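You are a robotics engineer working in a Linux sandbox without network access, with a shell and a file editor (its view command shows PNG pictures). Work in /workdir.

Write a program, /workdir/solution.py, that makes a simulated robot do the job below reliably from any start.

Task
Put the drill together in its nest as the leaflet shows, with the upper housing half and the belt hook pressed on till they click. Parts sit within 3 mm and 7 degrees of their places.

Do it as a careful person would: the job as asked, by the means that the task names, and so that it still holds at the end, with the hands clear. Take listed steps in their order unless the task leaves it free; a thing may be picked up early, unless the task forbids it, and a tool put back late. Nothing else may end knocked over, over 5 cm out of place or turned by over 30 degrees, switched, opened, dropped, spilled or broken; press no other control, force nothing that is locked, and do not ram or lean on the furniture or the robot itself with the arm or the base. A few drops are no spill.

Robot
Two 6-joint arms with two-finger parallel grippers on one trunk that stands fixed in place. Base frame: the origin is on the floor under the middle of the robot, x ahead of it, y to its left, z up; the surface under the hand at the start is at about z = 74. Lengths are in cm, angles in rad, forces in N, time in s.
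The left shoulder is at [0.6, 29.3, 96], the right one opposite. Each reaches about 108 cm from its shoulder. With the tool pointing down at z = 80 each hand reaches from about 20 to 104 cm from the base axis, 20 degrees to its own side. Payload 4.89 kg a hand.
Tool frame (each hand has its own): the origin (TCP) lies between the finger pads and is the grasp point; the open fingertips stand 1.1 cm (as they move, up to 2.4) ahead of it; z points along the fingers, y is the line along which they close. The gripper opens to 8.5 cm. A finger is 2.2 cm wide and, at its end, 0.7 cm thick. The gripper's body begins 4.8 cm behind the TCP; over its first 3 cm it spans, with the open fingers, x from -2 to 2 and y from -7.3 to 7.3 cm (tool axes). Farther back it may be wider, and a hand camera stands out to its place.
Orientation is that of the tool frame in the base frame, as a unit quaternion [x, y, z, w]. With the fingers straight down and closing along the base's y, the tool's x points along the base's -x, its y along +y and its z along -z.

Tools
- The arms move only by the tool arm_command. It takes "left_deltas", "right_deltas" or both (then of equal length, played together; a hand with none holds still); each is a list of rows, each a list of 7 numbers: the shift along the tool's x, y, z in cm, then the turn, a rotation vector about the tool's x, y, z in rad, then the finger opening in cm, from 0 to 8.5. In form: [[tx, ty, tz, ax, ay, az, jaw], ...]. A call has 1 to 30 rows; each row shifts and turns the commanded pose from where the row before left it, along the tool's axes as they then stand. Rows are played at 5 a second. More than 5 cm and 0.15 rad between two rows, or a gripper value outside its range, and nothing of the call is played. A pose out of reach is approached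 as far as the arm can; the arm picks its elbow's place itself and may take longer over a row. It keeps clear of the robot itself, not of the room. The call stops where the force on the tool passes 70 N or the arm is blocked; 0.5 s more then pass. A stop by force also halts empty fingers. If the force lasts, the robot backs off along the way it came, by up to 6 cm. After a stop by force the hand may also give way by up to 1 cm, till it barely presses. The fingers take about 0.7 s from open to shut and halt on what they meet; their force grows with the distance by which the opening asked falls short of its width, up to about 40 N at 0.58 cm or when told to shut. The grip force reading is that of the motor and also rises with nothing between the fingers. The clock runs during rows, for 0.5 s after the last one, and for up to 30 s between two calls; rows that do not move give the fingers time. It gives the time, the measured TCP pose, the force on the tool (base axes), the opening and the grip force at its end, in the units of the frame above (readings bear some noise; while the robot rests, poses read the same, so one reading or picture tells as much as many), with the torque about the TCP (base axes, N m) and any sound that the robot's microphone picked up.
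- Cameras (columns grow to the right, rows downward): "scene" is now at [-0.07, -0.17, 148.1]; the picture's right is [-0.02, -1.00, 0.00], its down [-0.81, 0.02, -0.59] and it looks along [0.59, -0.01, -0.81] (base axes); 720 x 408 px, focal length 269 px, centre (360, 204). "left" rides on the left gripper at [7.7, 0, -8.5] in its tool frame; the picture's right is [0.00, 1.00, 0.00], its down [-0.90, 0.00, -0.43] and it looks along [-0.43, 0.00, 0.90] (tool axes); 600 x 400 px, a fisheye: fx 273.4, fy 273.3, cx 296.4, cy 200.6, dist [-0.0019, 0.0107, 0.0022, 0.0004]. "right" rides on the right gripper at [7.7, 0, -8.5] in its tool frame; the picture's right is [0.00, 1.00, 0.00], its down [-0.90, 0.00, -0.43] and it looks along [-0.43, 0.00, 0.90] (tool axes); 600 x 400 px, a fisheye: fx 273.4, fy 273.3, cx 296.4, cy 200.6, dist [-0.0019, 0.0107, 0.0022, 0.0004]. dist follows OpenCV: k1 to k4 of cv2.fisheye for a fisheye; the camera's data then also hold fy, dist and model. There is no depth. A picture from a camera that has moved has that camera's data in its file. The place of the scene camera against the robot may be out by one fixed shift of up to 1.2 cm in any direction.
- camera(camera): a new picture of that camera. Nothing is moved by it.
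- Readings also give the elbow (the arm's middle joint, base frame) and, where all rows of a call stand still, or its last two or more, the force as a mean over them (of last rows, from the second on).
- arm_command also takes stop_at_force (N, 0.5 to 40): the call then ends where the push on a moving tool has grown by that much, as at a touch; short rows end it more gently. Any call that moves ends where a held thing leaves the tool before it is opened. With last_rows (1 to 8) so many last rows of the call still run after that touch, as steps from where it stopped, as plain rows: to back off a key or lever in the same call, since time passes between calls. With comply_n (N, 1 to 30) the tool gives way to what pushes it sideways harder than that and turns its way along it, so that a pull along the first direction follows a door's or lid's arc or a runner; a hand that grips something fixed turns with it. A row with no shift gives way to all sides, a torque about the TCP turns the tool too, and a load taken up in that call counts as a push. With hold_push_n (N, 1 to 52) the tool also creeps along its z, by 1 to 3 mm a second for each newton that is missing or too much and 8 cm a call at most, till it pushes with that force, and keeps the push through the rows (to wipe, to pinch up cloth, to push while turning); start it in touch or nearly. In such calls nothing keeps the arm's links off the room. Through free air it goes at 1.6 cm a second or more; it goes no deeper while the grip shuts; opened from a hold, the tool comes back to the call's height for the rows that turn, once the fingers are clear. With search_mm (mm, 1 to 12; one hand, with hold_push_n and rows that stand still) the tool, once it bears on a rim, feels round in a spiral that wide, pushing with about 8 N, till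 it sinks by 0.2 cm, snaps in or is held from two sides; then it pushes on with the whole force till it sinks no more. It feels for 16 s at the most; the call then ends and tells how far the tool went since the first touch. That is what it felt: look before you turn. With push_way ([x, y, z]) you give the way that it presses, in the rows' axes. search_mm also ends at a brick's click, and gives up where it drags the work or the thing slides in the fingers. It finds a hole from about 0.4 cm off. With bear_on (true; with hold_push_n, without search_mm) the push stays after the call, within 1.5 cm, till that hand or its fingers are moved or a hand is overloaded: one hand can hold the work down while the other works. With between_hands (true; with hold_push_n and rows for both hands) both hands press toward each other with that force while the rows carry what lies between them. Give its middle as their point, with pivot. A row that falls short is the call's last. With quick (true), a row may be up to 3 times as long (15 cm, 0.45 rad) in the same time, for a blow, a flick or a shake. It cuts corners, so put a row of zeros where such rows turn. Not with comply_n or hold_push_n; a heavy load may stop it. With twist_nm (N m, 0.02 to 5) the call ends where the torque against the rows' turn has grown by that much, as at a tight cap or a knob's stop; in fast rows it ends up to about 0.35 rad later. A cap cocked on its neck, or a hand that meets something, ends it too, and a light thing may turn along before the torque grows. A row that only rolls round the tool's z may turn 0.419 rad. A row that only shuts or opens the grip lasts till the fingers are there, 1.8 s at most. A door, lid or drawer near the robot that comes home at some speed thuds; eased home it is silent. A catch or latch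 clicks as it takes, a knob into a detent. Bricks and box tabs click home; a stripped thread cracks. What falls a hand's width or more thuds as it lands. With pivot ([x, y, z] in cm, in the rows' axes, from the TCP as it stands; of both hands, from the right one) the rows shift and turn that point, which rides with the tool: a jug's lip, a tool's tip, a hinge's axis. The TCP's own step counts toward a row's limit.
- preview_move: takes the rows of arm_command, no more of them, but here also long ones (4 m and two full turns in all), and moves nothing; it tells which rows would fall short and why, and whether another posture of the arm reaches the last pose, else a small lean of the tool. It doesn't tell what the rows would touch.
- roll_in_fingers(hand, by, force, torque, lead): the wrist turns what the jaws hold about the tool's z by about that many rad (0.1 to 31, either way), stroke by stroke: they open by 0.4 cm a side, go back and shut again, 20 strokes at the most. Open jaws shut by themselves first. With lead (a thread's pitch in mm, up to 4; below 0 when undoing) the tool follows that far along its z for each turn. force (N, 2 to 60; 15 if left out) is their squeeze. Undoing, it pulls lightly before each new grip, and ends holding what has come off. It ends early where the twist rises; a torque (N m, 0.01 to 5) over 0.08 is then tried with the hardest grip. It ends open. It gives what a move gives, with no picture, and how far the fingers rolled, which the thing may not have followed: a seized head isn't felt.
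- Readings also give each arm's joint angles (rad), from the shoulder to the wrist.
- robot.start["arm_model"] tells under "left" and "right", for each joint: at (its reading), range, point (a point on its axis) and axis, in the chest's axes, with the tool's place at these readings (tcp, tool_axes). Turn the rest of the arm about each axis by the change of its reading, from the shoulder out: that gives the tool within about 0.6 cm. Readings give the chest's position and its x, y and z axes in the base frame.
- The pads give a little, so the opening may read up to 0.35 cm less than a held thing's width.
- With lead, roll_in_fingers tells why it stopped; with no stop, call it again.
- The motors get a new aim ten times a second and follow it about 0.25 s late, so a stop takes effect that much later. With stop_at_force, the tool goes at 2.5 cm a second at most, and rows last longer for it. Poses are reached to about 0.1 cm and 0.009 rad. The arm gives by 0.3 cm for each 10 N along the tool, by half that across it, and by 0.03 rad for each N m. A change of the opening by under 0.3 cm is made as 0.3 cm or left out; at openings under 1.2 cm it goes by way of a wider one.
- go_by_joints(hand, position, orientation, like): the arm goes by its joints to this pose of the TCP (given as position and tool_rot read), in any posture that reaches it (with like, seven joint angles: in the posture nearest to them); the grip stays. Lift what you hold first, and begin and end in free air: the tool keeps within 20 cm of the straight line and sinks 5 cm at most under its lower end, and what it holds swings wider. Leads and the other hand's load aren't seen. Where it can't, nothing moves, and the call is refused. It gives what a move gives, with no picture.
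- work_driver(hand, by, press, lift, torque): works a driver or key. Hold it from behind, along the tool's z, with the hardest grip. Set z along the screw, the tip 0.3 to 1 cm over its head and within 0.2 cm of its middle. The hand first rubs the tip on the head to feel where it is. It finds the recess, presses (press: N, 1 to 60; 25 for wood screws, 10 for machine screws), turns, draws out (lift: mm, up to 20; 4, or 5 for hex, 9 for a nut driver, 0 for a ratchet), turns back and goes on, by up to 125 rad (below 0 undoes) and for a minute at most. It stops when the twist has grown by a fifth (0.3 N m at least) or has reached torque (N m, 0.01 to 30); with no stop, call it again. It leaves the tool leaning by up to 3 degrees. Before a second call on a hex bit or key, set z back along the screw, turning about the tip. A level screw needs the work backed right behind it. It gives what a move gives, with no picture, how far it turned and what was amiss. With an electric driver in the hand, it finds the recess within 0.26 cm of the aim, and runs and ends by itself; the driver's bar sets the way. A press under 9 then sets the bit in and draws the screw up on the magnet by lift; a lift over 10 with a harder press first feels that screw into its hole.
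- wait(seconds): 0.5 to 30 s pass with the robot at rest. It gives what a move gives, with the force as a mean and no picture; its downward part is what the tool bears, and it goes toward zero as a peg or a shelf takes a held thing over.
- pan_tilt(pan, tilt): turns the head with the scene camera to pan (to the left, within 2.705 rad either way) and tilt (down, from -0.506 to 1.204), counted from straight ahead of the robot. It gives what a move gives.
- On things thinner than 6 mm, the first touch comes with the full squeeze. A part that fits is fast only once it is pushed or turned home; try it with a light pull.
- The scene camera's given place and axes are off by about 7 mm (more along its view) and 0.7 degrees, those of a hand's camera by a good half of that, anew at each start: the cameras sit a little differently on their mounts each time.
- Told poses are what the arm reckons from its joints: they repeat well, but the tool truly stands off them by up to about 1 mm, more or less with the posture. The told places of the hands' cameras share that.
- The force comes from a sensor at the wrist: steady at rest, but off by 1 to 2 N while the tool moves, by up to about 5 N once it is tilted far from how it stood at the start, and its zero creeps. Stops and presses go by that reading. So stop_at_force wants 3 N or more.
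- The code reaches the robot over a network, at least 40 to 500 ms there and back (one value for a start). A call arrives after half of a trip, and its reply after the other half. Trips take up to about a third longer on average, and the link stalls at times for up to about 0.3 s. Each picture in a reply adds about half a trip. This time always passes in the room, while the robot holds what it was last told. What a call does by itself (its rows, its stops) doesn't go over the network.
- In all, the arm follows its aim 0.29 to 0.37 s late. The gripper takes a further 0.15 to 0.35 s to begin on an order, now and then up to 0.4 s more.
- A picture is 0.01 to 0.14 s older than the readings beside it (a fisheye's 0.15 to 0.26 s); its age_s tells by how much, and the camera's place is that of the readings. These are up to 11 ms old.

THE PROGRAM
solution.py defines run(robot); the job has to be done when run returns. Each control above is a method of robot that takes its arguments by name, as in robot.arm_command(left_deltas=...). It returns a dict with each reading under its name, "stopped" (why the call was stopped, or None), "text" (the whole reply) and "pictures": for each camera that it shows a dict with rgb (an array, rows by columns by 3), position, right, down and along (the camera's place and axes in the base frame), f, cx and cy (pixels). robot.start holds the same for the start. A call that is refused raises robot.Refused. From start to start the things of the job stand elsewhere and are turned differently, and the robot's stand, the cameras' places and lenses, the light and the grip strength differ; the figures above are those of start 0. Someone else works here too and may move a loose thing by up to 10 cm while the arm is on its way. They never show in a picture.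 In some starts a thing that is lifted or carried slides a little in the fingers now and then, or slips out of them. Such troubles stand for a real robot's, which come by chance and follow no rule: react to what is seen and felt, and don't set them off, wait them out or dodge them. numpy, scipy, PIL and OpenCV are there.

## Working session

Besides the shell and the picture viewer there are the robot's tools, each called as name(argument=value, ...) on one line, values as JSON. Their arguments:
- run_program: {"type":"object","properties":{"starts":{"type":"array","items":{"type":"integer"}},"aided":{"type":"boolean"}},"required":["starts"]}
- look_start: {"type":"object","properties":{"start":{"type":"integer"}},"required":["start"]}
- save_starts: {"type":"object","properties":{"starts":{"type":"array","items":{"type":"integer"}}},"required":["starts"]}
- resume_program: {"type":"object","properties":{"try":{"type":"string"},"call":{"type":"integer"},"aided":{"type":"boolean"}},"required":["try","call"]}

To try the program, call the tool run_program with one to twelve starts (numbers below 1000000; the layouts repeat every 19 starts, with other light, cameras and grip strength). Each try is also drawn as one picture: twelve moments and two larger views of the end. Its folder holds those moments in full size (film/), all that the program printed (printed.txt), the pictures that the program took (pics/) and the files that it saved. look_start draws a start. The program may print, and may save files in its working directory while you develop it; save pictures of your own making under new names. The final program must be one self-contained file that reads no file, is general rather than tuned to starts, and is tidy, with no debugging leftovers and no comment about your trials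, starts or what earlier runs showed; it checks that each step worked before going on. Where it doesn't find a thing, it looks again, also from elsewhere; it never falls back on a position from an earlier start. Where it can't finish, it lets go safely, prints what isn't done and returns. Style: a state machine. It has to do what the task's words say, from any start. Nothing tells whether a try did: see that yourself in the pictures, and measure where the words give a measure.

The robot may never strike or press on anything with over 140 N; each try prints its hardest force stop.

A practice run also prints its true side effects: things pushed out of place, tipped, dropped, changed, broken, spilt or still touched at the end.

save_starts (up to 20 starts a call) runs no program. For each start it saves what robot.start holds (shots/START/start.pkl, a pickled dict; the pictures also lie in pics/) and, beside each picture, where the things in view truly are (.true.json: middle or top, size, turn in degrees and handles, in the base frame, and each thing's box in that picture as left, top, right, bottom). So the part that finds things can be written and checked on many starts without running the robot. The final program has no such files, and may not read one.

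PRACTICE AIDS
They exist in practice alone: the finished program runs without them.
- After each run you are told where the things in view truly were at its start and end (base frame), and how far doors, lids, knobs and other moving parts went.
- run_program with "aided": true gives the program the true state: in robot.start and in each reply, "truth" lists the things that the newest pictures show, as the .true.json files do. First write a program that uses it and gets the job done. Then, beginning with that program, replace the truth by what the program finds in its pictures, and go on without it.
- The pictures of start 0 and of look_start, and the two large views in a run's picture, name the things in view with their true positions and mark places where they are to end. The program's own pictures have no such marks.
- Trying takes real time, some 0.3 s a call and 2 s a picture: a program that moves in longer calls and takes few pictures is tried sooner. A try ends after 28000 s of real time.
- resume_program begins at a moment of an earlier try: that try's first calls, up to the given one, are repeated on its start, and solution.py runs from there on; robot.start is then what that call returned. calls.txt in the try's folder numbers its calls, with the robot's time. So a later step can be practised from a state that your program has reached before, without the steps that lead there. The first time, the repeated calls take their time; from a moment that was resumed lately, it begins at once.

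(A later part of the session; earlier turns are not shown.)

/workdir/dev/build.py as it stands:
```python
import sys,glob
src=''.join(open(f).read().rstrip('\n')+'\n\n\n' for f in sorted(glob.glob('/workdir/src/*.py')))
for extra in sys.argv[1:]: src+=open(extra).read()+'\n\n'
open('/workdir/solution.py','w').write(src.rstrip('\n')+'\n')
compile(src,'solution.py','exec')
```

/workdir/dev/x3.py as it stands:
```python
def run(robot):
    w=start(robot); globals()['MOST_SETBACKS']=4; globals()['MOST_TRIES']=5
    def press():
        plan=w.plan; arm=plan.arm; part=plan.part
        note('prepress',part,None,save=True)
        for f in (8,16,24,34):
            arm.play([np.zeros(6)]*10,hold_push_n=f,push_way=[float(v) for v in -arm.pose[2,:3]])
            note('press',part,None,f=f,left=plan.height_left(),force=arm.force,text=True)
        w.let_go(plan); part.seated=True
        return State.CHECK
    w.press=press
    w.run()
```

```bash
cd /workdir; export OMP_NUM_THREADS=1 OPENBLAS_NUM_THREADS=1; python dev/build.py dev/spy.py dev/x3.py; python -c "import ast;ast.parse(open('solution.py').read())"; cat src/e_arms.py src/f_parts.py
```

```text
# ----------------------------------------------------------------------------
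# The arms: reach, clearance and moves.
# ----------------------------------------------------------------------------

CRUISE = TABLE + 7.5    # Nothing that lies or stands loose on the table is higher.
DOWN = pose_of(rotation=np.diag([-1.0, 1.0, -1.0]))
OPEN = 8.5


class Setback(Exception):
    """Something did not go as planned."""


def gap(a, b, most):
    """The clearance between two bodies, up to `most`."""
    if np.linalg.norm(a.position - b.position) > a.shape.radius + b.shape.radius + most:
        return most
    relative = inverse(b.pose) @ a.pose
    most = b.shape.gap_to(carry(relative, a.shape.probes), most)
    return a.shape.gap_to(carry(inverse(relative), b.shape.probes), most)


def clearance(body, obstacles, most):
    """The clearance of a body from the table and the obstacles, up to `most`."""
    least = min(most, body.lowest() - TABLE)
    for obstacle in obstacles:
        if least <= 0:
            break
        least = gap(body, obstacle, least)
    return least


def hand_at(pose, opening):
    return Body(hand_shape(round(opening, 1)), pose)


class Posture:
    """How an arm stands for a pose of its tool, with the elbow up."""

    UPPER, FORE, WRIST, TOOL, OFFSET = 42.5, 39.2, 10.0, 24.2, 13.4

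    def __init__(self, side, pose):
        base = np.array([6.0, 42.0 * side, 96.0])
        wrist = pose[:3, 3] - self.TOOL * pose[:3, 2]
        distance = max(np.linalg.norm((wrist - base)[:2]), self.OFFSET)
        self.pan = heading(wrist - base) + side * np.degrees(np.arcsin(self.OFFSET / distance))
        outward, across = turn("z", self.pan)[:3, :2].T
        link = unit(np.cross(pose[:3, 2], across))
        knuckle = wrist - self.WRIST * link
        span = np.hypot((knuckle - base) @ outward, knuckle[2] - base[2])
        cos = (span ** 2 - self.UPPER ** 2 - self.FORE ** 2) / (2 * self.UPPER * self.FORE)
        self.bend = np.degrees(np.arccos(np.clip(cos, -1, 1)))
        self.roll = np.degrees(np.arctan2(-link @ pose[:3, 1], -link @ pose[:3, 0]))
        self.joints = np.array([wrist, knuckle, knuckle + side * 12.7 * across])
        self.possible = distance > 28 and 16 < self.bend < 150 and abs(self.roll) < 168


class Arm:
    """One arm with its gripper and camera. Poses are those that the camera tells."""

    def __init__(self, robot, name, readings):
        self.robot, self.name, self.readings = robot, name, readings
        self.side = 1 if name == "left" else -1
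        self.mount = Mount()
        self.offset = np.zeros(6)
        self.jaw = OPEN
        self.load = None

    def reading(self, key):
        return np.array(self.readings[f"{self.name}_{key}"], float)

    def told_pose(self):
        return pose_of(self.reading("position"),
                       Rotation.from_quat(self.reading("tool_rot")).as_matrix())

    @property
    def pose(self):
        return shift(*self.mount.bias) @ nudged(self.told_pose(), self.offset)

    @property
    def width(self):
        return float(np.clip(self.reading("grip_width"), 0, OPEN))

    @property
    def force(self):
        return self.reading("ft_force")

    def view_of(self, picture):
        view = View(picture, self.mount, self.width)
        self.offset = step_between(self.told_pose(), view.reading @ TOOL_IN_CAMERA)
        return view

    def look(self):
        return self.view_of(self.robot.camera(camera=self.name)["pictures"][self.name])

    def posture(self, pose):
        return Posture(self.side, pose)

    def play(self, rows, **options):
        """Play rows of shift and turn; tells why they were stopped, if they were."""
        rows = [[float(v) for v in row] + [float(self.jaw)] for row in rows]
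        for first in range(0, len(rows), 30):
            reply = self.robot.arm_command(**{f"{self.name}_deltas": rows[first:first + 30]}, **options)
            self.readings.update(reply)
            if reply["stopped"]:
                return reply["stopped"]
        return None

    def move(self, *waypoints, stride=4.5, rest=2, **options):
        """Go straight from waypoint to waypoint."""
        rows, here = [], self.pose
        for waypoint in waypoints:
            distance, angle = apart(here, waypoint)
            for pose in between(here, waypoint, int(max(distance / stride, angle / 8)) + 1):
                rows.append(step_between(np.eye(4), inverse(here) @ pose))
                here = pose
        return self.play(rows + [np.zeros(6)] * rest, **options)

    def settle(self, target):
        """Creep up on a target close by. The arm moves in steps of about 1 mm and half
        a degree, so the demands are eased from try to try."""
        for ease in (1.0, 1.2, 1.4, 1.7, 2.0):
            step = step_between(self.pose, target)
            if np.linalg.norm(step[:2]) < 0.04 * ease and abs(step[3:]).max() < 0.004 * ease:
                return
            self.move(nudged(self.pose, 0.7 * step), rest=1)

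    def set_jaw(self, opening):
        self.jaw = float(np.clip(opening, 0, OPEN))
        self.play([np.zeros(6)] * 4)

    def bodies_at(self, pose):
        """The hand and its load at a pose of the tool."""
        bodies = [hand_at(pose, max(self.width, self.jaw))]
        return bodies + ([Body(self.load.shape, pose @ self.load.pose)] if self.load else [])

    def ease(self, pose):
        """0 for a pose that the arm takes at ease, less for one at the end of its reach."""
        posture = self.posture(pose)
        if not posture.possible:
            return -np.inf
        return -0.02 * max(0, 45 - posture.bend) - 0.001 * abs(posture.roll) - 0.001 * abs(posture.pan)

    def stands_clear(self, pose, obstacles):
        posture = self.posture(pose)
        return posture.possible and all(
            o.shape.gap_to(carry(inverse(o.pose), posture.joints), 8) >= 8 for o in obstacles)

    def can_be_at(self, pose, obstacles, margin):
        return (self.stands_clear(pose, obstacles)
                and all(clearance(b, obstacles, margin) >= margin for b in self.bodies_at(pose)))

    def lift_needed(self, pose, floor):
        """How far a pose has to rise for hand and load to be above a height."""
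        lowest = min(body.lowest() for body in self.bodies_at(pose))
        return max(0.0, floor - lowest)

    def routes(self, start, target):
        """Ways to a target, the shortest first: up, across and down again."""
        for floor in (CRUISE, CRUISE + 5, CRUISE + 11, CRUISE + 21):
            first, last = (shift(z=self.lift_needed(p, floor)) @ p for p in (start, target))
            middle = shift(*(first[:3, 3] + last[:3, 3]) / 2)
            halves = sum(self.posture(p).roll for p in (first, last)) / 2
            across = [[]]
            for back in (0, 12):
                place = shift(x=-back) @ middle @ DOWN
                place = place @ turn("z", self.posture(place).roll - halves)
                across.append([shift(z=self.lift_needed(place, floor)) @ place])
            for via in across:
                yield [first, *via, last, target]

    def route_to(self, target, obstacles):
        start = self.pose
        for route in self.routes(start, target):
            poses = [route[0]]
            for a, b in zip(route[:-2], route[1:-1]):
                distance, angle = apart(a, b)
                poses += between(a, b, int(max(distance / 2.5, angle / 12)) + 1)
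            rolls = [self.posture(p).roll for p in poses]
            if abs(np.diff(rolls)).max() < 60 and all(self.can_be_at(p, obstacles, 0.8) for p in poses[1:]):
                return route
        return None

    def travel(self, target, obstacles):
        route = self.route_to(target, obstacles)
        if route is None:
            raise Setback(f"the {self.name} arm has no free way")
        stopped = self.move(*route)
        if stopped or apart(self.pose, target)[0] > 1.0:
            raise Setback(f"the {self.name} arm did not arrive: {stopped}")
# ----------------------------------------------------------------------------
# The parts, and what is known of the table.
# ----------------------------------------------------------------------------

SAME = np.eye(4)
HOUSING_IN_NEST = shift(-0.835, 0.465, 4.8)


class Handle:
    """A box within a part, by whose opposite faces it can be taken. axes names the
    directions in which the fingers may close, and final those that do for putting it in;
    cost tells how poor a hold it gives."""

    def __init__(self, xs, ys, zs, axes, final="", yaw=0.0, cost=0.0):
        self.pose = shift(*np.mean([xs, ys, zs], axis=1)) @ turn("z", yaw)
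        self.half = np.ptp([xs, ys, zs], axis=1) / 2
        self.axes, self.final, self.cost = axes, final, cost


class Part(Body):
    """A part of the drill. Its axes are those of the housing once it is put in.
    goal: its place in the housing; travel: how far it goes down into that place;
    rests: other ways in which it can lie; twins: half turns that leave it the same;
    proud: how far it may stand above its place until it is pressed home;
    drop: how far above its place it is let go, as the fingers meet the rim."""

    def __init__(self, name, shape, goal=(0, 0, 0), travel=0.0, handles=(), rests=(), twins="",
                 proud=0.0, drop=0.0):
        super().__init__(shape, SAME, name=name)
        self.goal, self.travel, self.handles = shift(*goal), travel, handles
        self.proud, self.drop = proud, drop
        self.rests = [SAME, *rests]
        self.twins = [SAME, *(turn(axis, 180) for axis in twins)]
        self.found = self.seated = False
        self.last_seen = None
        self.tries = 0

    def lost(self, place):
        self.found, self.seated, self.last_seen = False, False, place

    @property
    def small(self):
        return self.shape.radius < 5

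    def lies_at(self, pose):
        """Take a measured pose. The drive unit is round, so its roll is left out."""
        if self.name == "drive unit":
            across = unit(np.cross(UP, pose[:3, 0]))
            pose = pose_of(pose[:3, 3], np.c_[pose[:3, 0], across, np.cross(pose[:3, 0], across)])
        self.pose, self.found = pose, True
        self.pose = shift(z=max(0.0, TABLE - self.lowest())) @ pose


def drill_parts():
    """The parts in the order of the leaflet."""
    sides = [turn("x", 90), turn("y", 90)]
    grip = about(2.03, -1.45), about(0.9, -1.6)
    return [
        Part("lower housing half", lower_half_shape(), (0, 0, 0), 4.0,
             [Handle(*grip, (-0.9, 0), "x", "x", yaw=-13)]),
        Part("drive unit", drive_shape(), (5.5, 6.87, -0.05), 2.6,
             [Handle(about(1.1, x), about(radius), (-0.6, 0.0), "y", final, cost=0.9 * (abs(x) - 2))
              for x, radius, final in ((-2, 2.25, "y"), (-3, 2.25, "y"), (-4.2, 2.25, ""), (4.6, 2.1, ""))],
             drop=1.0),
        Part("speed trigger", trigger_shape(), (0.445, 1.64, 0), 1.0,
             [Handle((-2.25, -0.22), about(1.32), about(0.93), "yz", "y"),
              Handle((-2.25, 2.2), (-0.66, 1.05), about(0.45), "x")],
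             [turn("x", 90), turn("x", -90), turn("x", 180), turn("y", -90)]),
        Part("motor controller", controller_shape(), (-1.635, -2.76, 0.07), 1.0,
             [Handle(about(1.0), about(1.7), about(0.88), "xyz", "x")], sides + [turn("x", 180)], "z"),
        Part("terminal block", terminal_shape(), (-0.575, -8.755, 0), 1.4,
             [Handle(about(1.76), about(0.63), about(1.37), "xyz", "y")], sides, "xyz"),
        Part("lamp module", lamp_shape(), (2.915, -8.45, 0), 1.0,
             [Handle(about(0.53), about(0.675), about(0.92), "xyz", "y")], sides, "xyz"),
        Part("gear selector", selector_shape(), (1.845, 9.86, 0), 0.9,
             [Handle(about(1.175), (-0.45, 0), about(0.85), "xz", "x"),
              Handle(about(0.56), about(0.45), about(0.28), "y")],
             sides + [turn("x", -90), turn("x", -127)], "y"),
        Part("reversing bar", bar_shape(), (-0.385, 3.93, 0), 2.8,
             [Handle(about(0.49), about(0.29), (1.0, 2.74), "xy", "x"),
              Handle(about(0.49), about(0.29), (-2.74, -1.0), "xy", "x")], sides, "xyz"),
        Part("upper housing half", upper_half_shape(), (0, 0, 0), 2.9,
             [Handle(*grip, (0, 1.1), "x", "x", yaw=-13)], proud=0.3),
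        Part("belt hook", hook_shape(), (0.105, -6.78, 4.7), 0.6,
             [Handle(about(0.84), (-2.86, -1.38), (-0.7, 0.6), "xz", "x"),
              Handle(about(0.7), about(2.86), about(0.3), "y")],
             [turn("y", 90), turn("y", -90), turn("x", 180)], proud=0.3)]


def lying(shape, rest, floor):
    """The pose of a shape that lies on a floor with its middle over the origin."""
    pose = rest @ shift(*-shape.middle)
    return shift(z=floor - carry(pose, shape.corners)[:, 2].min()) @ pose


def guesses_near(shape, rests, place, floor, spread, yaws=(-180, 180)):
    """Poses on a grid around a place, in each rest and turned every way."""
    step = 1.5 * coarseness(shape)
    offsets = step * np.arange(-np.ceil(spread / step), np.ceil(spread / step) + 1)
    turns = np.arange(*yaws, np.degrees(2 * step / np.linalg.norm(shape.high - shape.low)))
    poses = np.array([turn("z", a) @ lying(shape, rest, floor) for rest in rests for a in turns])
    places = np.array([shift(place[0] + x, place[1] + y) for x in offsets for y in offsets
                       if np.hypot(x, y) < spread + step / 2])
    return (places[:, None] @ poses).reshape(-1, 4, 4)


class Scene:
    """The fixtures, the leaflet and the parts, as far as they have been seen."""

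    def __init__(self):
        self.fixture = Part("nest", fixture_shape())
        self.leaflet = Part("leaflet", leaflet_shape())
        self.parts = drill_parts()
        self.lower, self.drive, self.upper, self.hook = (self.parts[i] for i in (0, 1, 8, 9))

    def goal_of(self, part):
        housing = self.fixture.pose @ HOUSING_IN_NEST if part is self.lower else self.lower.pose
        return housing @ part.goal

    def bodies(self, *but):
        return [b for b in (self.fixture, self.leaflet, *self.parts) if b.found and b not in but]

    def loose(self, *but):
        return [p for p in self.parts if p.found and not p.seated and p not in but]

    def floor_at(self, part, place):
        """The height of the table, the plate or the housing under a place."""
        if self.lower.found and part is not self.lower and part.small:
            local = carry(inverse(self.lower.pose), place) * (1, 1, 0) - 0.5 * UP
            if self.lower.shape.gap_to(local[None], 1) < 0:
                return self.lower.position[2] - 0.6
        local = carry(inverse(self.fixture.pose), place)
        for xs, ys, top, _ in PLATES:
            if xs[0] < local[0] < xs[1] and ys[0] < local[1] < ys[1]:
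                return TABLE + top
        return TABLE

    @staticmethod
    def showing(backdrops, place, count):
        """The backdrops of the views that show a place best."""
        points = place + np.vstack([np.eye(3), -np.eye(3)[:2]])

        def worth(backdrop):
            view = backdrop.view
            distances = np.linalg.norm(points - view.eye, axis=1)
            ranges = view.sample(backdrop.ranges * backdrop.plain, view.pixels(points), cv2.INTER_NEAREST)
            return ((ranges > distances - 0.5) / distances).mean()
        return [b for b in sorted(backdrops, key=worth, reverse=True)[:count] if worth(b) > 0]

    def match_at(self, part, place, spread, backdrops):
        """The best match of a part that lies about a place. Lying flat counts as
        likelier than leaning on something."""
        shape, others = part.shape, self.bodies(part)
        guesses = guesses_near(shape, part.rests, place, self.floor_at(part, place), spread)
        leaning = locate(shape, guesses, backdrops, others, leeway(9, 0.5, 10, 90))
        if not part.small:
            return leaning
        place = carry(leaning.pose, shape.middle)
        guesses = guesses_near(shape, part.rests, place, self.floor_at(part, place), 0.5)
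        flat = locate(shape, guesses, backdrops, others, leeway(9, 0.04, 0.3, 90))
        if flat.merit < leaning.merit - 0.1 * abs(leaning.merit):
            return leaning
        flat.pose = shift(z=self.floor_at(part, place) - Body(shape, flat.pose).lowest()) @ flat.pose
        return flat

    def backdrops(self, part, views):
        return [Backdrop(view, self.bodies(part)) for view in views]

    def search(self, part, views):
        """Matches of a part anywhere in the views, the best first."""
        backdrops = self.backdrops(part, views)
        size = part.shape.high - part.shape.low
        plane = shift(z=min(size.min() / 2, 2) + 0.6) @ self.fixture.pose
        places = likely_places(part.shape, backdrops, plane, 8 if part.small else 3)
        if part.last_seen is not None:
            floor = self.floor_at(part, part.last_seen)
            if floor > TABLE + 1:
                places += likely_places(part.shape, backdrops, shift(z=floor - TABLE - 0.6) @ plane, 4)
        matches = [self.match_at(part, place, 0.4 + 0.17 * size.max(), best)
                   for place in places if (best := self.showing(backdrops, place, 3))]
        return sorted((m for m in matches if m.quality > 0.15), key=lambda match: -match.merit)

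    def review(self, views, *but):
        """Give up for lost the loose parts that the views do not show where they were."""
        for part in self.loose(*but):
            near = [view for view in views if np.linalg.norm(view.eye - part.middle) < 32]
            if near:
                match = self.match_of(part, part.pose, near)
                if match.share > 0.5 and match.quality < 0:
                    part.lost(part.middle)

    def find_fixture(self, views):
        guesses = guesses_near(self.fixture.shape, [SAME], (68, -10), TABLE, 42)
        return locate(self.fixture.shape, guesses, [Backdrop(view, []) for view in views], [],
                      leeway(9, 0.3, 0.3, 90))

    def find_leaflet(self, views):
        """The leaflet stands behind the nest and faces it."""
        guesses = guesses_near(self.leaflet.shape, [SAME], (0, 29), 0, 24, (-40, 40))
        backdrops = [Backdrop(view, [self.fixture]) for view in views]
        return locate(self.leaflet.shape, self.fixture.pose @ guesses, backdrops, [self.fixture],
                      leeway(9, 0.1, 0.1, 90))

    def match_of(self, part, pose, views):
        """How well the views agree with a part at a pose."""
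        middle = carry(pose, part.shape.middle)
        return Match(pose, [Evidence(backdrop, part.shape, middle, part.shape.radius + 1)
                            for backdrop in self.backdrops(part, views)])
```

```bash
cd /workdir; cat src/g_plans.py; cat dev/tr.sh dev/res.sh dev/tplan.py
```

```text
# ----------------------------------------------------------------------------
# Planning how to take a part and where to put it.
# ----------------------------------------------------------------------------

APPROACH = 2.5      # The last stretch to a part goes along the fingers.
ROOM_FOR_DRILL = Shape([box((-7, 14.5), (4, 10.5), (-5, 5), "orange"), box((-5, 5), (-10.5, 4), (-5, 5), "orange")],
                       spacing=1.0, patch=1.0)
LET_GO = 0.7        # How much wider than a part the fingers open to let it go.


class Grip:
    """A pose of the tool in a part's frame, with the width between the pads and the
    middle of what they cover."""

    def __init__(self, pose, width, pinch, worth, final):
        self.pose, self.width, self.pinch, self.worth, self.final = pose, width, pinch, worth, final
        self.tips = carry(pose, [(x, y * (width / 2 + 1), finger_reach(width)) for x in (-1.1, 1.1) for y in (-1, 1)])


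@functools.lru_cache(maxsize=None)
def grips_on(part):
    """The grips whose pads cover enough of a handle's faces."""
    grips = []
    for handle in part.handles:
        for name, sign, pitch in itertools.product(handle.axes, (1, -1), range(0, 360, 15)):
            axis = "xyz".index(name)
            closing, along = sign * np.eye(3)[axis], np.eye(3)[axis - 1]
            turned = pose_of(rotation=np.c_[np.cross(closing, along), closing, along]) @ turn("y", pitch)
            face = (np.indices((11, 11, 11)).reshape(3, -1).T - 5) / 5.5
            x, _, z = (face[face[:, axis] == 0] * handle.half @ turned[:3, :3]).T
            width, area = 2 * handle.half[axis], 4 * handle.half.prod() / handle.half[axis]
            asides = (0, 0.4, -0.4, 0.7, -0.7, 1.0, -1.0) if part.small else (0,)
            for aside, tip in itertools.product(asides, np.arange(z.min(), z.max() + 0.5, 0.12)):
                held = (abs(x - aside) < 1.1) & (z < tip) & (z > tip - 3)
                if area * held.mean() > (0.14 if part.small else 0.9):
                    worth = np.log(min(area * held.mean(), 2.5)) - 0.5 * abs(aside) - 0.05 * abs(tip) - handle.cost
                    pose = handle.pose @ turned @ shift(aside, 0, tip - finger_reach(width))
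                    pinch = carry(handle.pose @ turned, (x[held].mean(), 0, z[held].mean()))
                    grips.append(Grip(pose, width, pinch, worth, name in handle.final))
    return grips


class Plan:
    """An arm takes a part by a grip and brings it to a target pose."""

    def __init__(self, arm, part, grip, opening, target, final):
        self.arm, self.part, self.grip, self.opening = arm, part, grip, opening
        self.aim, self.target, self.final = target, target, final

    def tool_at_target(self):
        return self.target @ inverse(self.arm.load.pose)

    def height_left(self):
        return self.arm.pose[2, 3] - self.tool_at_target()[2, 3]


class Planner:
    """Finds the plans that keep hands and parts clear of everything else."""

    def __init__(self, scene, arms):
        self.scene, self.arms = scene, arms

    @staticmethod
    def fits(arm, tools, opening, obstacles, margin):
        return (all(arm.stands_clear(tool, obstacles) for tool in (tools[0], shift(z=9) @ tools[0]))
                and all(clearance(hand_at(tool, opening), obstacles, margin) >= margin for tool in tools))

    def opening_for(self, arm, pose, grip, obstacles, margin):
        """The opening with which the arm can get at a part, if there is one."""
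        tool = pose @ grip.pose
        before = tool @ shift(z=-APPROACH)
        if not self.fits(arm, [tool], grip.width, obstacles, min(margin, 0.12)):
            return None
        for extra in (1.6, 0.8):
            way = [tool @ shift(z=-margin), before, *(shift(z=z) @ p for p in (tool, before) for z in (2, 4.5))]
            if self.fits(arm, way, grip.width + extra, obstacles, margin):
                return grip.width + extra
        return None

    def can_put(self, arm, tool, grip, obstacles, margin):
        way = [shift(z=z) @ tool for z in (0, 1.5, 3.5, 6)]
        return self.fits(arm, way, grip.width + LET_GO, obstacles, margin)

    def candidates(self, part, pose, target, final):
        """The grips that point downward at both ends of a move, the best first."""
        grips = [g for g in grips_on(part) if g.final or not final]
        poses, tips = np.array([g.pose for g in grips]), np.array([g.tips for g in grips])
        worth = np.array([g.worth for g in grips])
        for place, limit, cost in ((pose, 65, 0.012), (target, 32 if final else 65, 0.05 if final else 0.012)):
            tools = place @ poses
            lean = np.degrees(np.arccos(-tools[:, 2, 2].clip(-1, 1)))
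            floor = Body(part.shape, place).lowest() - (0 if place is target else 0.5)
            if final and place is target and part.small:
                floor = max(floor, self.scene.lower.position[2])
            bad = (lean > limit) | (abs(tools[:, 2, 1]) > 0.55) | (carry(place, tips)[..., 2].min(1) < floor + 0.08)
            worth = np.where(bad, -np.inf, worth - cost * lean)
        return [(worth[i], grips[i]) for i in np.argsort(-worth) if np.isfinite(worth[i])]

    def best(self, part, pose, targets, final, obstacles):
        """The best plan that brings a part from a pose to one of the targets."""
        options = [(worth + arm.ease(pose @ grip.pose) + arm.ease(target @ grip.pose), arm, grip, target)
                   for target in targets for worth, grip in self.candidates(part, pose, target, final)
                   for arm in self.arms]
        options = sorted((o for o in options if np.isfinite(o[0])), key=lambda o: -o[0])
        opening_for = functools.lru_cache(maxsize=None)(
            lambda arm, grip, margin: self.opening_for(arm, pose, grip, obstacles, margin))
        for margin, slack in ((0.4, 0.8), (0.15, 9)):
            for worth, arm, grip, target in options:
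                if worth < options[0][0] - slack:
                    break
                if opening_for(arm, grip, margin) and self.can_put(arm, target @ grip.pose, grip, obstacles, 0.07):
                    return Plan(arm, part, grip, opening_for(arm, grip, margin), target, final)
        return None

    def direct(self, part, pose, obstacles):
        """A plan that puts a part straight into its place."""
        target = shift(z=part.drop) @ self.scene.goal_of(part)
        return self.best(part, pose, [target @ twin for twin in part.twins], True, obstacles)

    def room_for_drill(self):
        return Body(ROOM_FOR_DRILL, self.scene.fixture.pose @ HOUSING_IN_NEST)

    def free_spots(self, part, rest, obstacles):
        """Poses on the bare table with room for the hand all round, the handiest first."""
        frame = self.scene.fixture.pose
        room = 4.5 if part.small else 3.0
        places = carry(frame, np.stack(np.meshgrid(*(np.arange(a + 9, b - 9, 3.0) for a, b in BENCH), [0]), -1))
        places = [p for p in places.reshape(-1, 3)
                  if all(np.isfinite(arm.ease(shift(*p[:2], TABLE + 2) @ DOWN)) for arm in self.arms)]
        places.sort(key=lambda p: np.linalg.norm(p[:2] - (50, 0)) + 0.4 * np.linalg.norm(p - part.position))
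        for place in places:
            poses = [shift(*place[:2]) @ turn("z", yaw) @ lying(part.shape, rest, TABLE) for yaw in range(0, 360, 45)]
            poses = [p for p in poses
                     if all(gap(Body(part.shape, p), o, room) >= room for o in [*obstacles, self.room_for_drill()])]
            if poses:
                yield poses

    def aside(self, part, obstacles):
        """A plan that lays a part on a free spot, set upright or nearer to it if it can."""
        for rest in rests_towards_upright(part, part.pose):
            twins = [t for t in part.twins if (rest @ t)[2, :3] @ part.pose[2, :3] > -0.25]
            twins = {tuple((rest @ t)[2, :3].round() + 0): t for t in twins}.values()
            for spots in itertools.islice(self.free_spots(part, rest, obstacles), 0, 12, 4):
                plan = self.best(part, part.pose, [s @ t for s in spots for t in twins], False, obstacles)
                if plan:
                    return plan
        return None

    def for_part(self, part, final, obstacles):
        return (final and self.direct(part, part.pose, obstacles)) or self.aside(part, obstacles)

    def blocker(self, part, final):
        """The loose part without which there would be a plan for this one."""
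        near = sorted(self.scene.loose(part), key=lambda other: gap(part, other, 8))
        return next((other for other in near if gap(part, other, 8) < 8
                     and self.for_part(part, final, self.scene.bodies(part, other))), None)

    def spot_for_load(self, plan):
        """A free spot on which an arm can lay down what it holds."""
        arm, obstacles = plan.arm, self.scene.bodies()
        for rest in rests_towards_upright(plan.part, arm.pose @ arm.load.pose):
            for spots in itertools.islice(self.free_spots(plan.part, rest, obstacles), 8):
                for spot in sorted(spots, key=lambda s: -arm.ease(s @ inverse(arm.load.pose))):
                    tool = spot @ inverse(arm.load.pose)
                    if (self.can_put(arm, tool, plan.grip, obstacles, 0.02)
                            and arm.route_to(shift(z=4) @ tool, obstacles)):
                        return spot
        return None


def rests_towards_upright(part, pose):
    """The rests that a part can be given in one move, the most upright first."""
    up = pose[2, :3]
    rests = [rest @ twin for rest in part.rests for twin in part.twins]
    if part.name == "drive unit":
        return [turn("y", -2.8)]
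    upright = max(part.twins, key=lambda twin: twin[2, :3] @ up)
    near = sorted((r for r in rests if r[2, :3] @ up > -0.25),
                  key=lambda r: -(r[2, :3] @ upright[2, :3] + 0.3 * r[2, :3] @ up))
    return near[:1] + [r for r in near[1:] if r[2, :3] @ up > 0.85][:1]
#!/bin/bash
cut -c1-${2:-170} /workdir/runs/$1*/trace.txt | grep -v "^ *[0-9]* \(measure\|relook\|choose\|entry\|survey\|grasp\|base\)" | grep -v "STOP.*it sank" | grep -v "in hand.*slip=\[-\?0\.\(05\)\? *0\. *\]" | grep -v "^## .*: in place"
#!/bin/bash
# usage: res.sh RUN N [STATE] [extra python lines]
cat > /workdir/dev/x2.py <<EOT
def run(robot):
    w=start(robot,'/workdir/runs/$1/state_$2.pkl')
    $4
    w.run(State.${3:-CHOOSE})
EOT
cd /workdir && python dev/build.py dev/spy.py dev/x2.py
from lib import *
import time
S=Scene(); O={**pickle.load(open('v/close0.pkl','rb')),**pickle.load(open('v/close1.pkl','rb'))}
R={f'{h}_grip_width':8.5 for h in('left','right')}; A=[Arm(None,h,R) for h in('left','right')]; P=Planner(S,A)
def show(pl):
    a,b=pl.part.pose@pl.grip.pose,pl.target@pl.grip.pose; l=lambda t:round(np.degrees(np.arccos(-t[2,2].clip(-1,1))))
    return f"{pl.arm.name[0]}{'>' if pl.final else '~'}w{pl.grip.width:.1f}+{pl.opening-pl.grip.width:.1f},{l(a)}/{l(b)},{pl.grip.worth:.1f}"
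for r in [RUNS[int(i)] for i in sys.argv[1].split(',')]:
    t0=time.time(); V=load(r); T=V[-1].truth; S.fixture.found=S.leaflet.found=True; S.fixture.pose=V[0].F.copy(); S.fixture.pose[2,3]=74
    t=T['leaflet']; S.leaflet.pose=shift(*t['centre'][:2],74)@turn('z',t['yaw'])
    for p in S.parts: p.lies_at(O[r,p.name][0]); p.seated=False
    s=r.split('start')[1]+': '
    for p in S.parts[1:]:
        if gap(p,P.room_for_drill(),1.0)<1.0:
            pl=P.aside(p,S.bodies(p)); s+=f"[{p.name.split()[-1]} {show(pl) if pl else 'FAIL'}] "
            if pl: p.lies_at(pl.target)
    for p in S.parts:
        s+=p.name.split()[-1][:4]+' '
        for k in range(3):
            pl=P.direct(p,p.pose,S.bodies(p)) or P.aside(p,S.bodies(p))
            if not pl: s+='FAIL '; break
            s+=show(pl)+' '; p.lies_at(pl.target)
            if pl.final: break
        p.pose=S.goal_of(p); p.seated=True
    print(s,round(time.time()-t0),flush=True)
```

run_program(starts=[30], aided=true)

```text
start 30: the program ran to its end; ended at 459 s after 160 calls; force stops 0; side effects: none; picture: runs/021_start30/film.png
truly, at the start (base frame, cm): lower housing half middle [65.2, 13.2, 76.1], turned -64.0 degrees; drive unit middle [72.1, -26.4, 77.0], turned -8.0 degrees; speed trigger middle [59.7, -14.4, 74.9], turned 100.0 degrees; motor controller middle [70.4, -1.2, 75.7], turned 10.0 degrees; terminal block middle [57.1, -27.4, 75.4], turned 130.0 degrees; lamp module middle [58.1, -8.0, 74.9], turned -148.0 degrees; reversing bar middle [66.5, -38.5, 77.4], turned -90.0 degrees; upper housing half middle [74.1, 37.3, 76.3], turned -89.0 degrees; belt hook middle [75.5, 47.7, 74.7], turned -64.0 degrees
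truly, at the end (base frame, cm): lower housing half middle [74.9, 3.8, 77.1], turned -90.0 degrees; drive unit middle [81.8, -1.5, 78.8], turned -90.0 degrees; speed trigger middle [59.7, -14.4, 74.9], turned 100.0 degrees; motor controller middle [51.4, 0.0, 74.9], turned 45.0 degrees; terminal block middle [57.1, -27.4, 75.4], turned 130.0 degrees; lamp module middle [58.1, -8.0, 74.9], turned -148.0 degrees; gear selector middle [48.4, -6.0, 74.9], turned -45.0 degrees; reversing bar middle [66.5, -38.5, 77.4], turned -90.0 degrees; upper housing half middle [74.1, 37.3, 76.3], turned -89.0 degrees; belt hook middle [75.5, 47.7, 74.7], turned -64.0 degrees
lower housing half: in place, 0.9 mm and 0.4 degrees off
drive unit: not in place, 3.2 mm and 1.7 degrees off
TAKE: the fingers did not get down to the drive unit
INSPECT: there is no way to take the drive unit
Not done: drive unit, speed trigger, motor controller, terminal block, lamp module, gear selector, reversing bar, upper housing half, belt hook.
```

```bash
cd /workdir; cut -c1-220 runs/021_start30/trace.txt
```

```text
 18 survey lower quality=0.82 merits=[119.85  57.04] | e-t[-0.09 -0.15 -0.05] t5
 18 survey upper quality=1.02 merits=[120.81] | e-t[-0.08 -0.18 -0.05] t0
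 18 survey drive quality=0.63 merits=[46.24  3.78] | e-t[-0.28 -0.02 -0.15] t11
 18 survey termina quality=0.82 merits=[7.81 0.19] | e-t[-0.09 -0.05 -0.02] t0
 18 survey gear quality=0.75 merits=[3.32 0.62] | e-t[-0.09 -0.19 -0.15] t0
 18 survey speed quality=0.82 merits=[11.48  1.65] | e-t[-0.1  -0.11  0.05] t0
 18 survey reversi quality=0.63 merits=[2.45 0.6 ] | e-t[ 0.01 -0.11 -0.13] t0
 18 survey belt quality=0.76 merits=[8.92 1.1 ] | e-t[-0.05 -0.24 -0.06] t0
 18 survey motor quality=0.43 merits=[5.4  1.46] | e-t[-0.08 -0.15 -0.12] t0
 18 survey lamp quality=0.74 merits=[2.8  0.36] | e-t[-0.1  -0.14  0.03] t0
 18 choose motor
 22 measure motor quality=0.63 share=1.00 | e-t[ 0.02 -0.26 -0.1 ] t0
 24 relook motor distance=0.14 angle=0.28 quality=0.76 share=1.00 | e-t[ 0.01 -0.11 -0.1 ] t0
 29 grasp motor miss=[-0.01 -0.04  0.01] width=3.38 want=3.40 force=40.70
 33 in hand motor slip=[-0.15  0.  ] moved=[ 0.    0.   -0.18] turned=0.00 quality=0.54 | e-t[ 0.03 -0.03 -0.09] t1
 34 entry motor miss=[ 0.01 -0.01 -0.01]
 35 touch motor left=0.09 stopped=True force=[0.8 0.2 0.8]
 39 choose gear
 43 measure gear quality=0.73 share=1.00 | e-t[-0.04 -0.15 -0.14] t0
 45 relook gear distance=0.07 angle=0.71 quality=0.72 share=0.91 | e-t[ 0.01 -0.09 -0.14] t0
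 52 grasp gear miss=[ 0.04 -0.07  0.04] width=0.91 want=0.90 force=40.80
 56 in hand gear slip=[-0.  0.] moved=[ 0. -0.  0.] turned=0.00 quality=0.46 | e-t[ 0.06 -0.13 -0.17] t1
 60 entry gear miss=[ 0.05 -0.03  0.01]
 61 touch gear left=-0.06 stopped=True force=[0.1 0.5 1. ]
 65 choose lower
 70 measure lower quality=0.84 share=0.99 | e-t[-0.15 -0.19 -0.01] t5
 72 relook lower distance=0.03 angle=0.05 quality=0.83 share=1.00 | e-t[-0.12 -0.18 -0.01] t5
 76 grasp lower miss=[ 0.04 -0.01 -0.01] width=4.29 want=4.06 force=40.40
 79 in hand lower slip=[0.25 0.  ] moved=[-0.    0.    0.28] turned=0.68 quality=0.43 | e-t[-0.05 -0.25  0.02] t6
 81 in hand lower slip=[0.05 0.  ] moved=[0.   0.   0.03] turned=0.35 quality=0.42 | e-t[-0.17 -0.21 -0.21] t1
 81 base nest moved=[0.03 0.   0.  ]
 83 entry lower miss=[ 0.04 -0.   -0.03]
 84 touch lower left=-0.17 stopped=False force=[-0.5  0.4  0.7]
 92 seat lower off=[-0.    0.09  0.01] angle=0.43 q=0.83 q2=0.83 | e-t[-0.17 -0.1  -0.04] t0
## lower housing half: in place, 0.9 mm and 0.4 degrees off
 92 choose drive
 97 measure drive quality=0.70 share=1.00 | e-t[-0.26 -0.06 -0.02] t11
 97 measure termina quality=0.79 share=1.00 | e-t[-0.05 -0.09 -0.02] t0
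 99 relook drive distance=0.08 angle=0.05 quality=0.65 share=0.99 | e-t[-0.18 -0.04 -0.02] t11
105 grasp drive miss=[ 0.01 -0.02  0.05] width=4.41 want=4.50 force=31.80
108 in hand drive slip=[-0.  0.] moved=[-0.    0.    0.04] turned=0.51 quality=0.61 | e-t[-0.14 -0.11 -0.  ] t11
110 in hand drive slip=[-0.  0.] moved=[-0.   -0.    0.01] turned=0.19 quality=0.59 | e-t[ 0.01 -0.02 -0.02] t11
110 base lower moved=[ 0.06 -0.04 -0.  ] | e-t[-0.11 -0.15 -0.05] t0
113 entry drive miss=[-0.   -0.05  0.04]
114 touch drive left=-0.29 stopped=False force=[ 0.2  0.5 -4.4]
122 seat drive off=[ 0.01 -0.01  0.32] angle=1.66 q=0.49 q2=0.56 | e-t[ 0.01 -0.01  0.26] t18
## drive unit: not in place, 3.2 mm and 1.7 degrees off
122 choose drive
126 measure drive quality=0.52 share=1.00 | e-t[-0.01  0.06 -0.02] t18
129 relook drive distance=0.23 angle=0.30 quality=0.30 share=0.85 | e-t[-0.05 -0.16 -0.02] t18
129 choose drive
138 measure drive quality=0.55 share=1.00 | e-t[-0.01  0.07 -0.02] t18
138 choose drive
142 measure drive quality=0.52 share=1.00 | e-t[ 0.    0.07 -0.01] t18
145 relook drive distance=0.22 angle=0.06 quality=0.31 share=0.81 | e-t[-0.   -0.16 -0.01] t18
## TAKE: the fingers did not get down to the drive unit
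154 choose drive
159 measure drive quality=0.55 share=0.99 | e-t[-0.01  0.04 -0.07] t17
## INSPECT: there is no way to take the drive unit
159 choose drive
## Not done: drive unit, speed trigger, motor controller, terminal block, lamp module, gear selector, reversing bar, upper housing half, belt hook.
PROF survey=[8, 46, 18, 8] inspect=[80, 102, 31, 14] take=[19, 101, 52, 8] set_aside=[1, 35, 19, 2] put_in=[1, 37, 19, 2] check=[0, 16, 8, 4] search=[1, 23, 9, 4] recover=[0, 4, 3, 0] finish=[12, 9, 1, 0]
```

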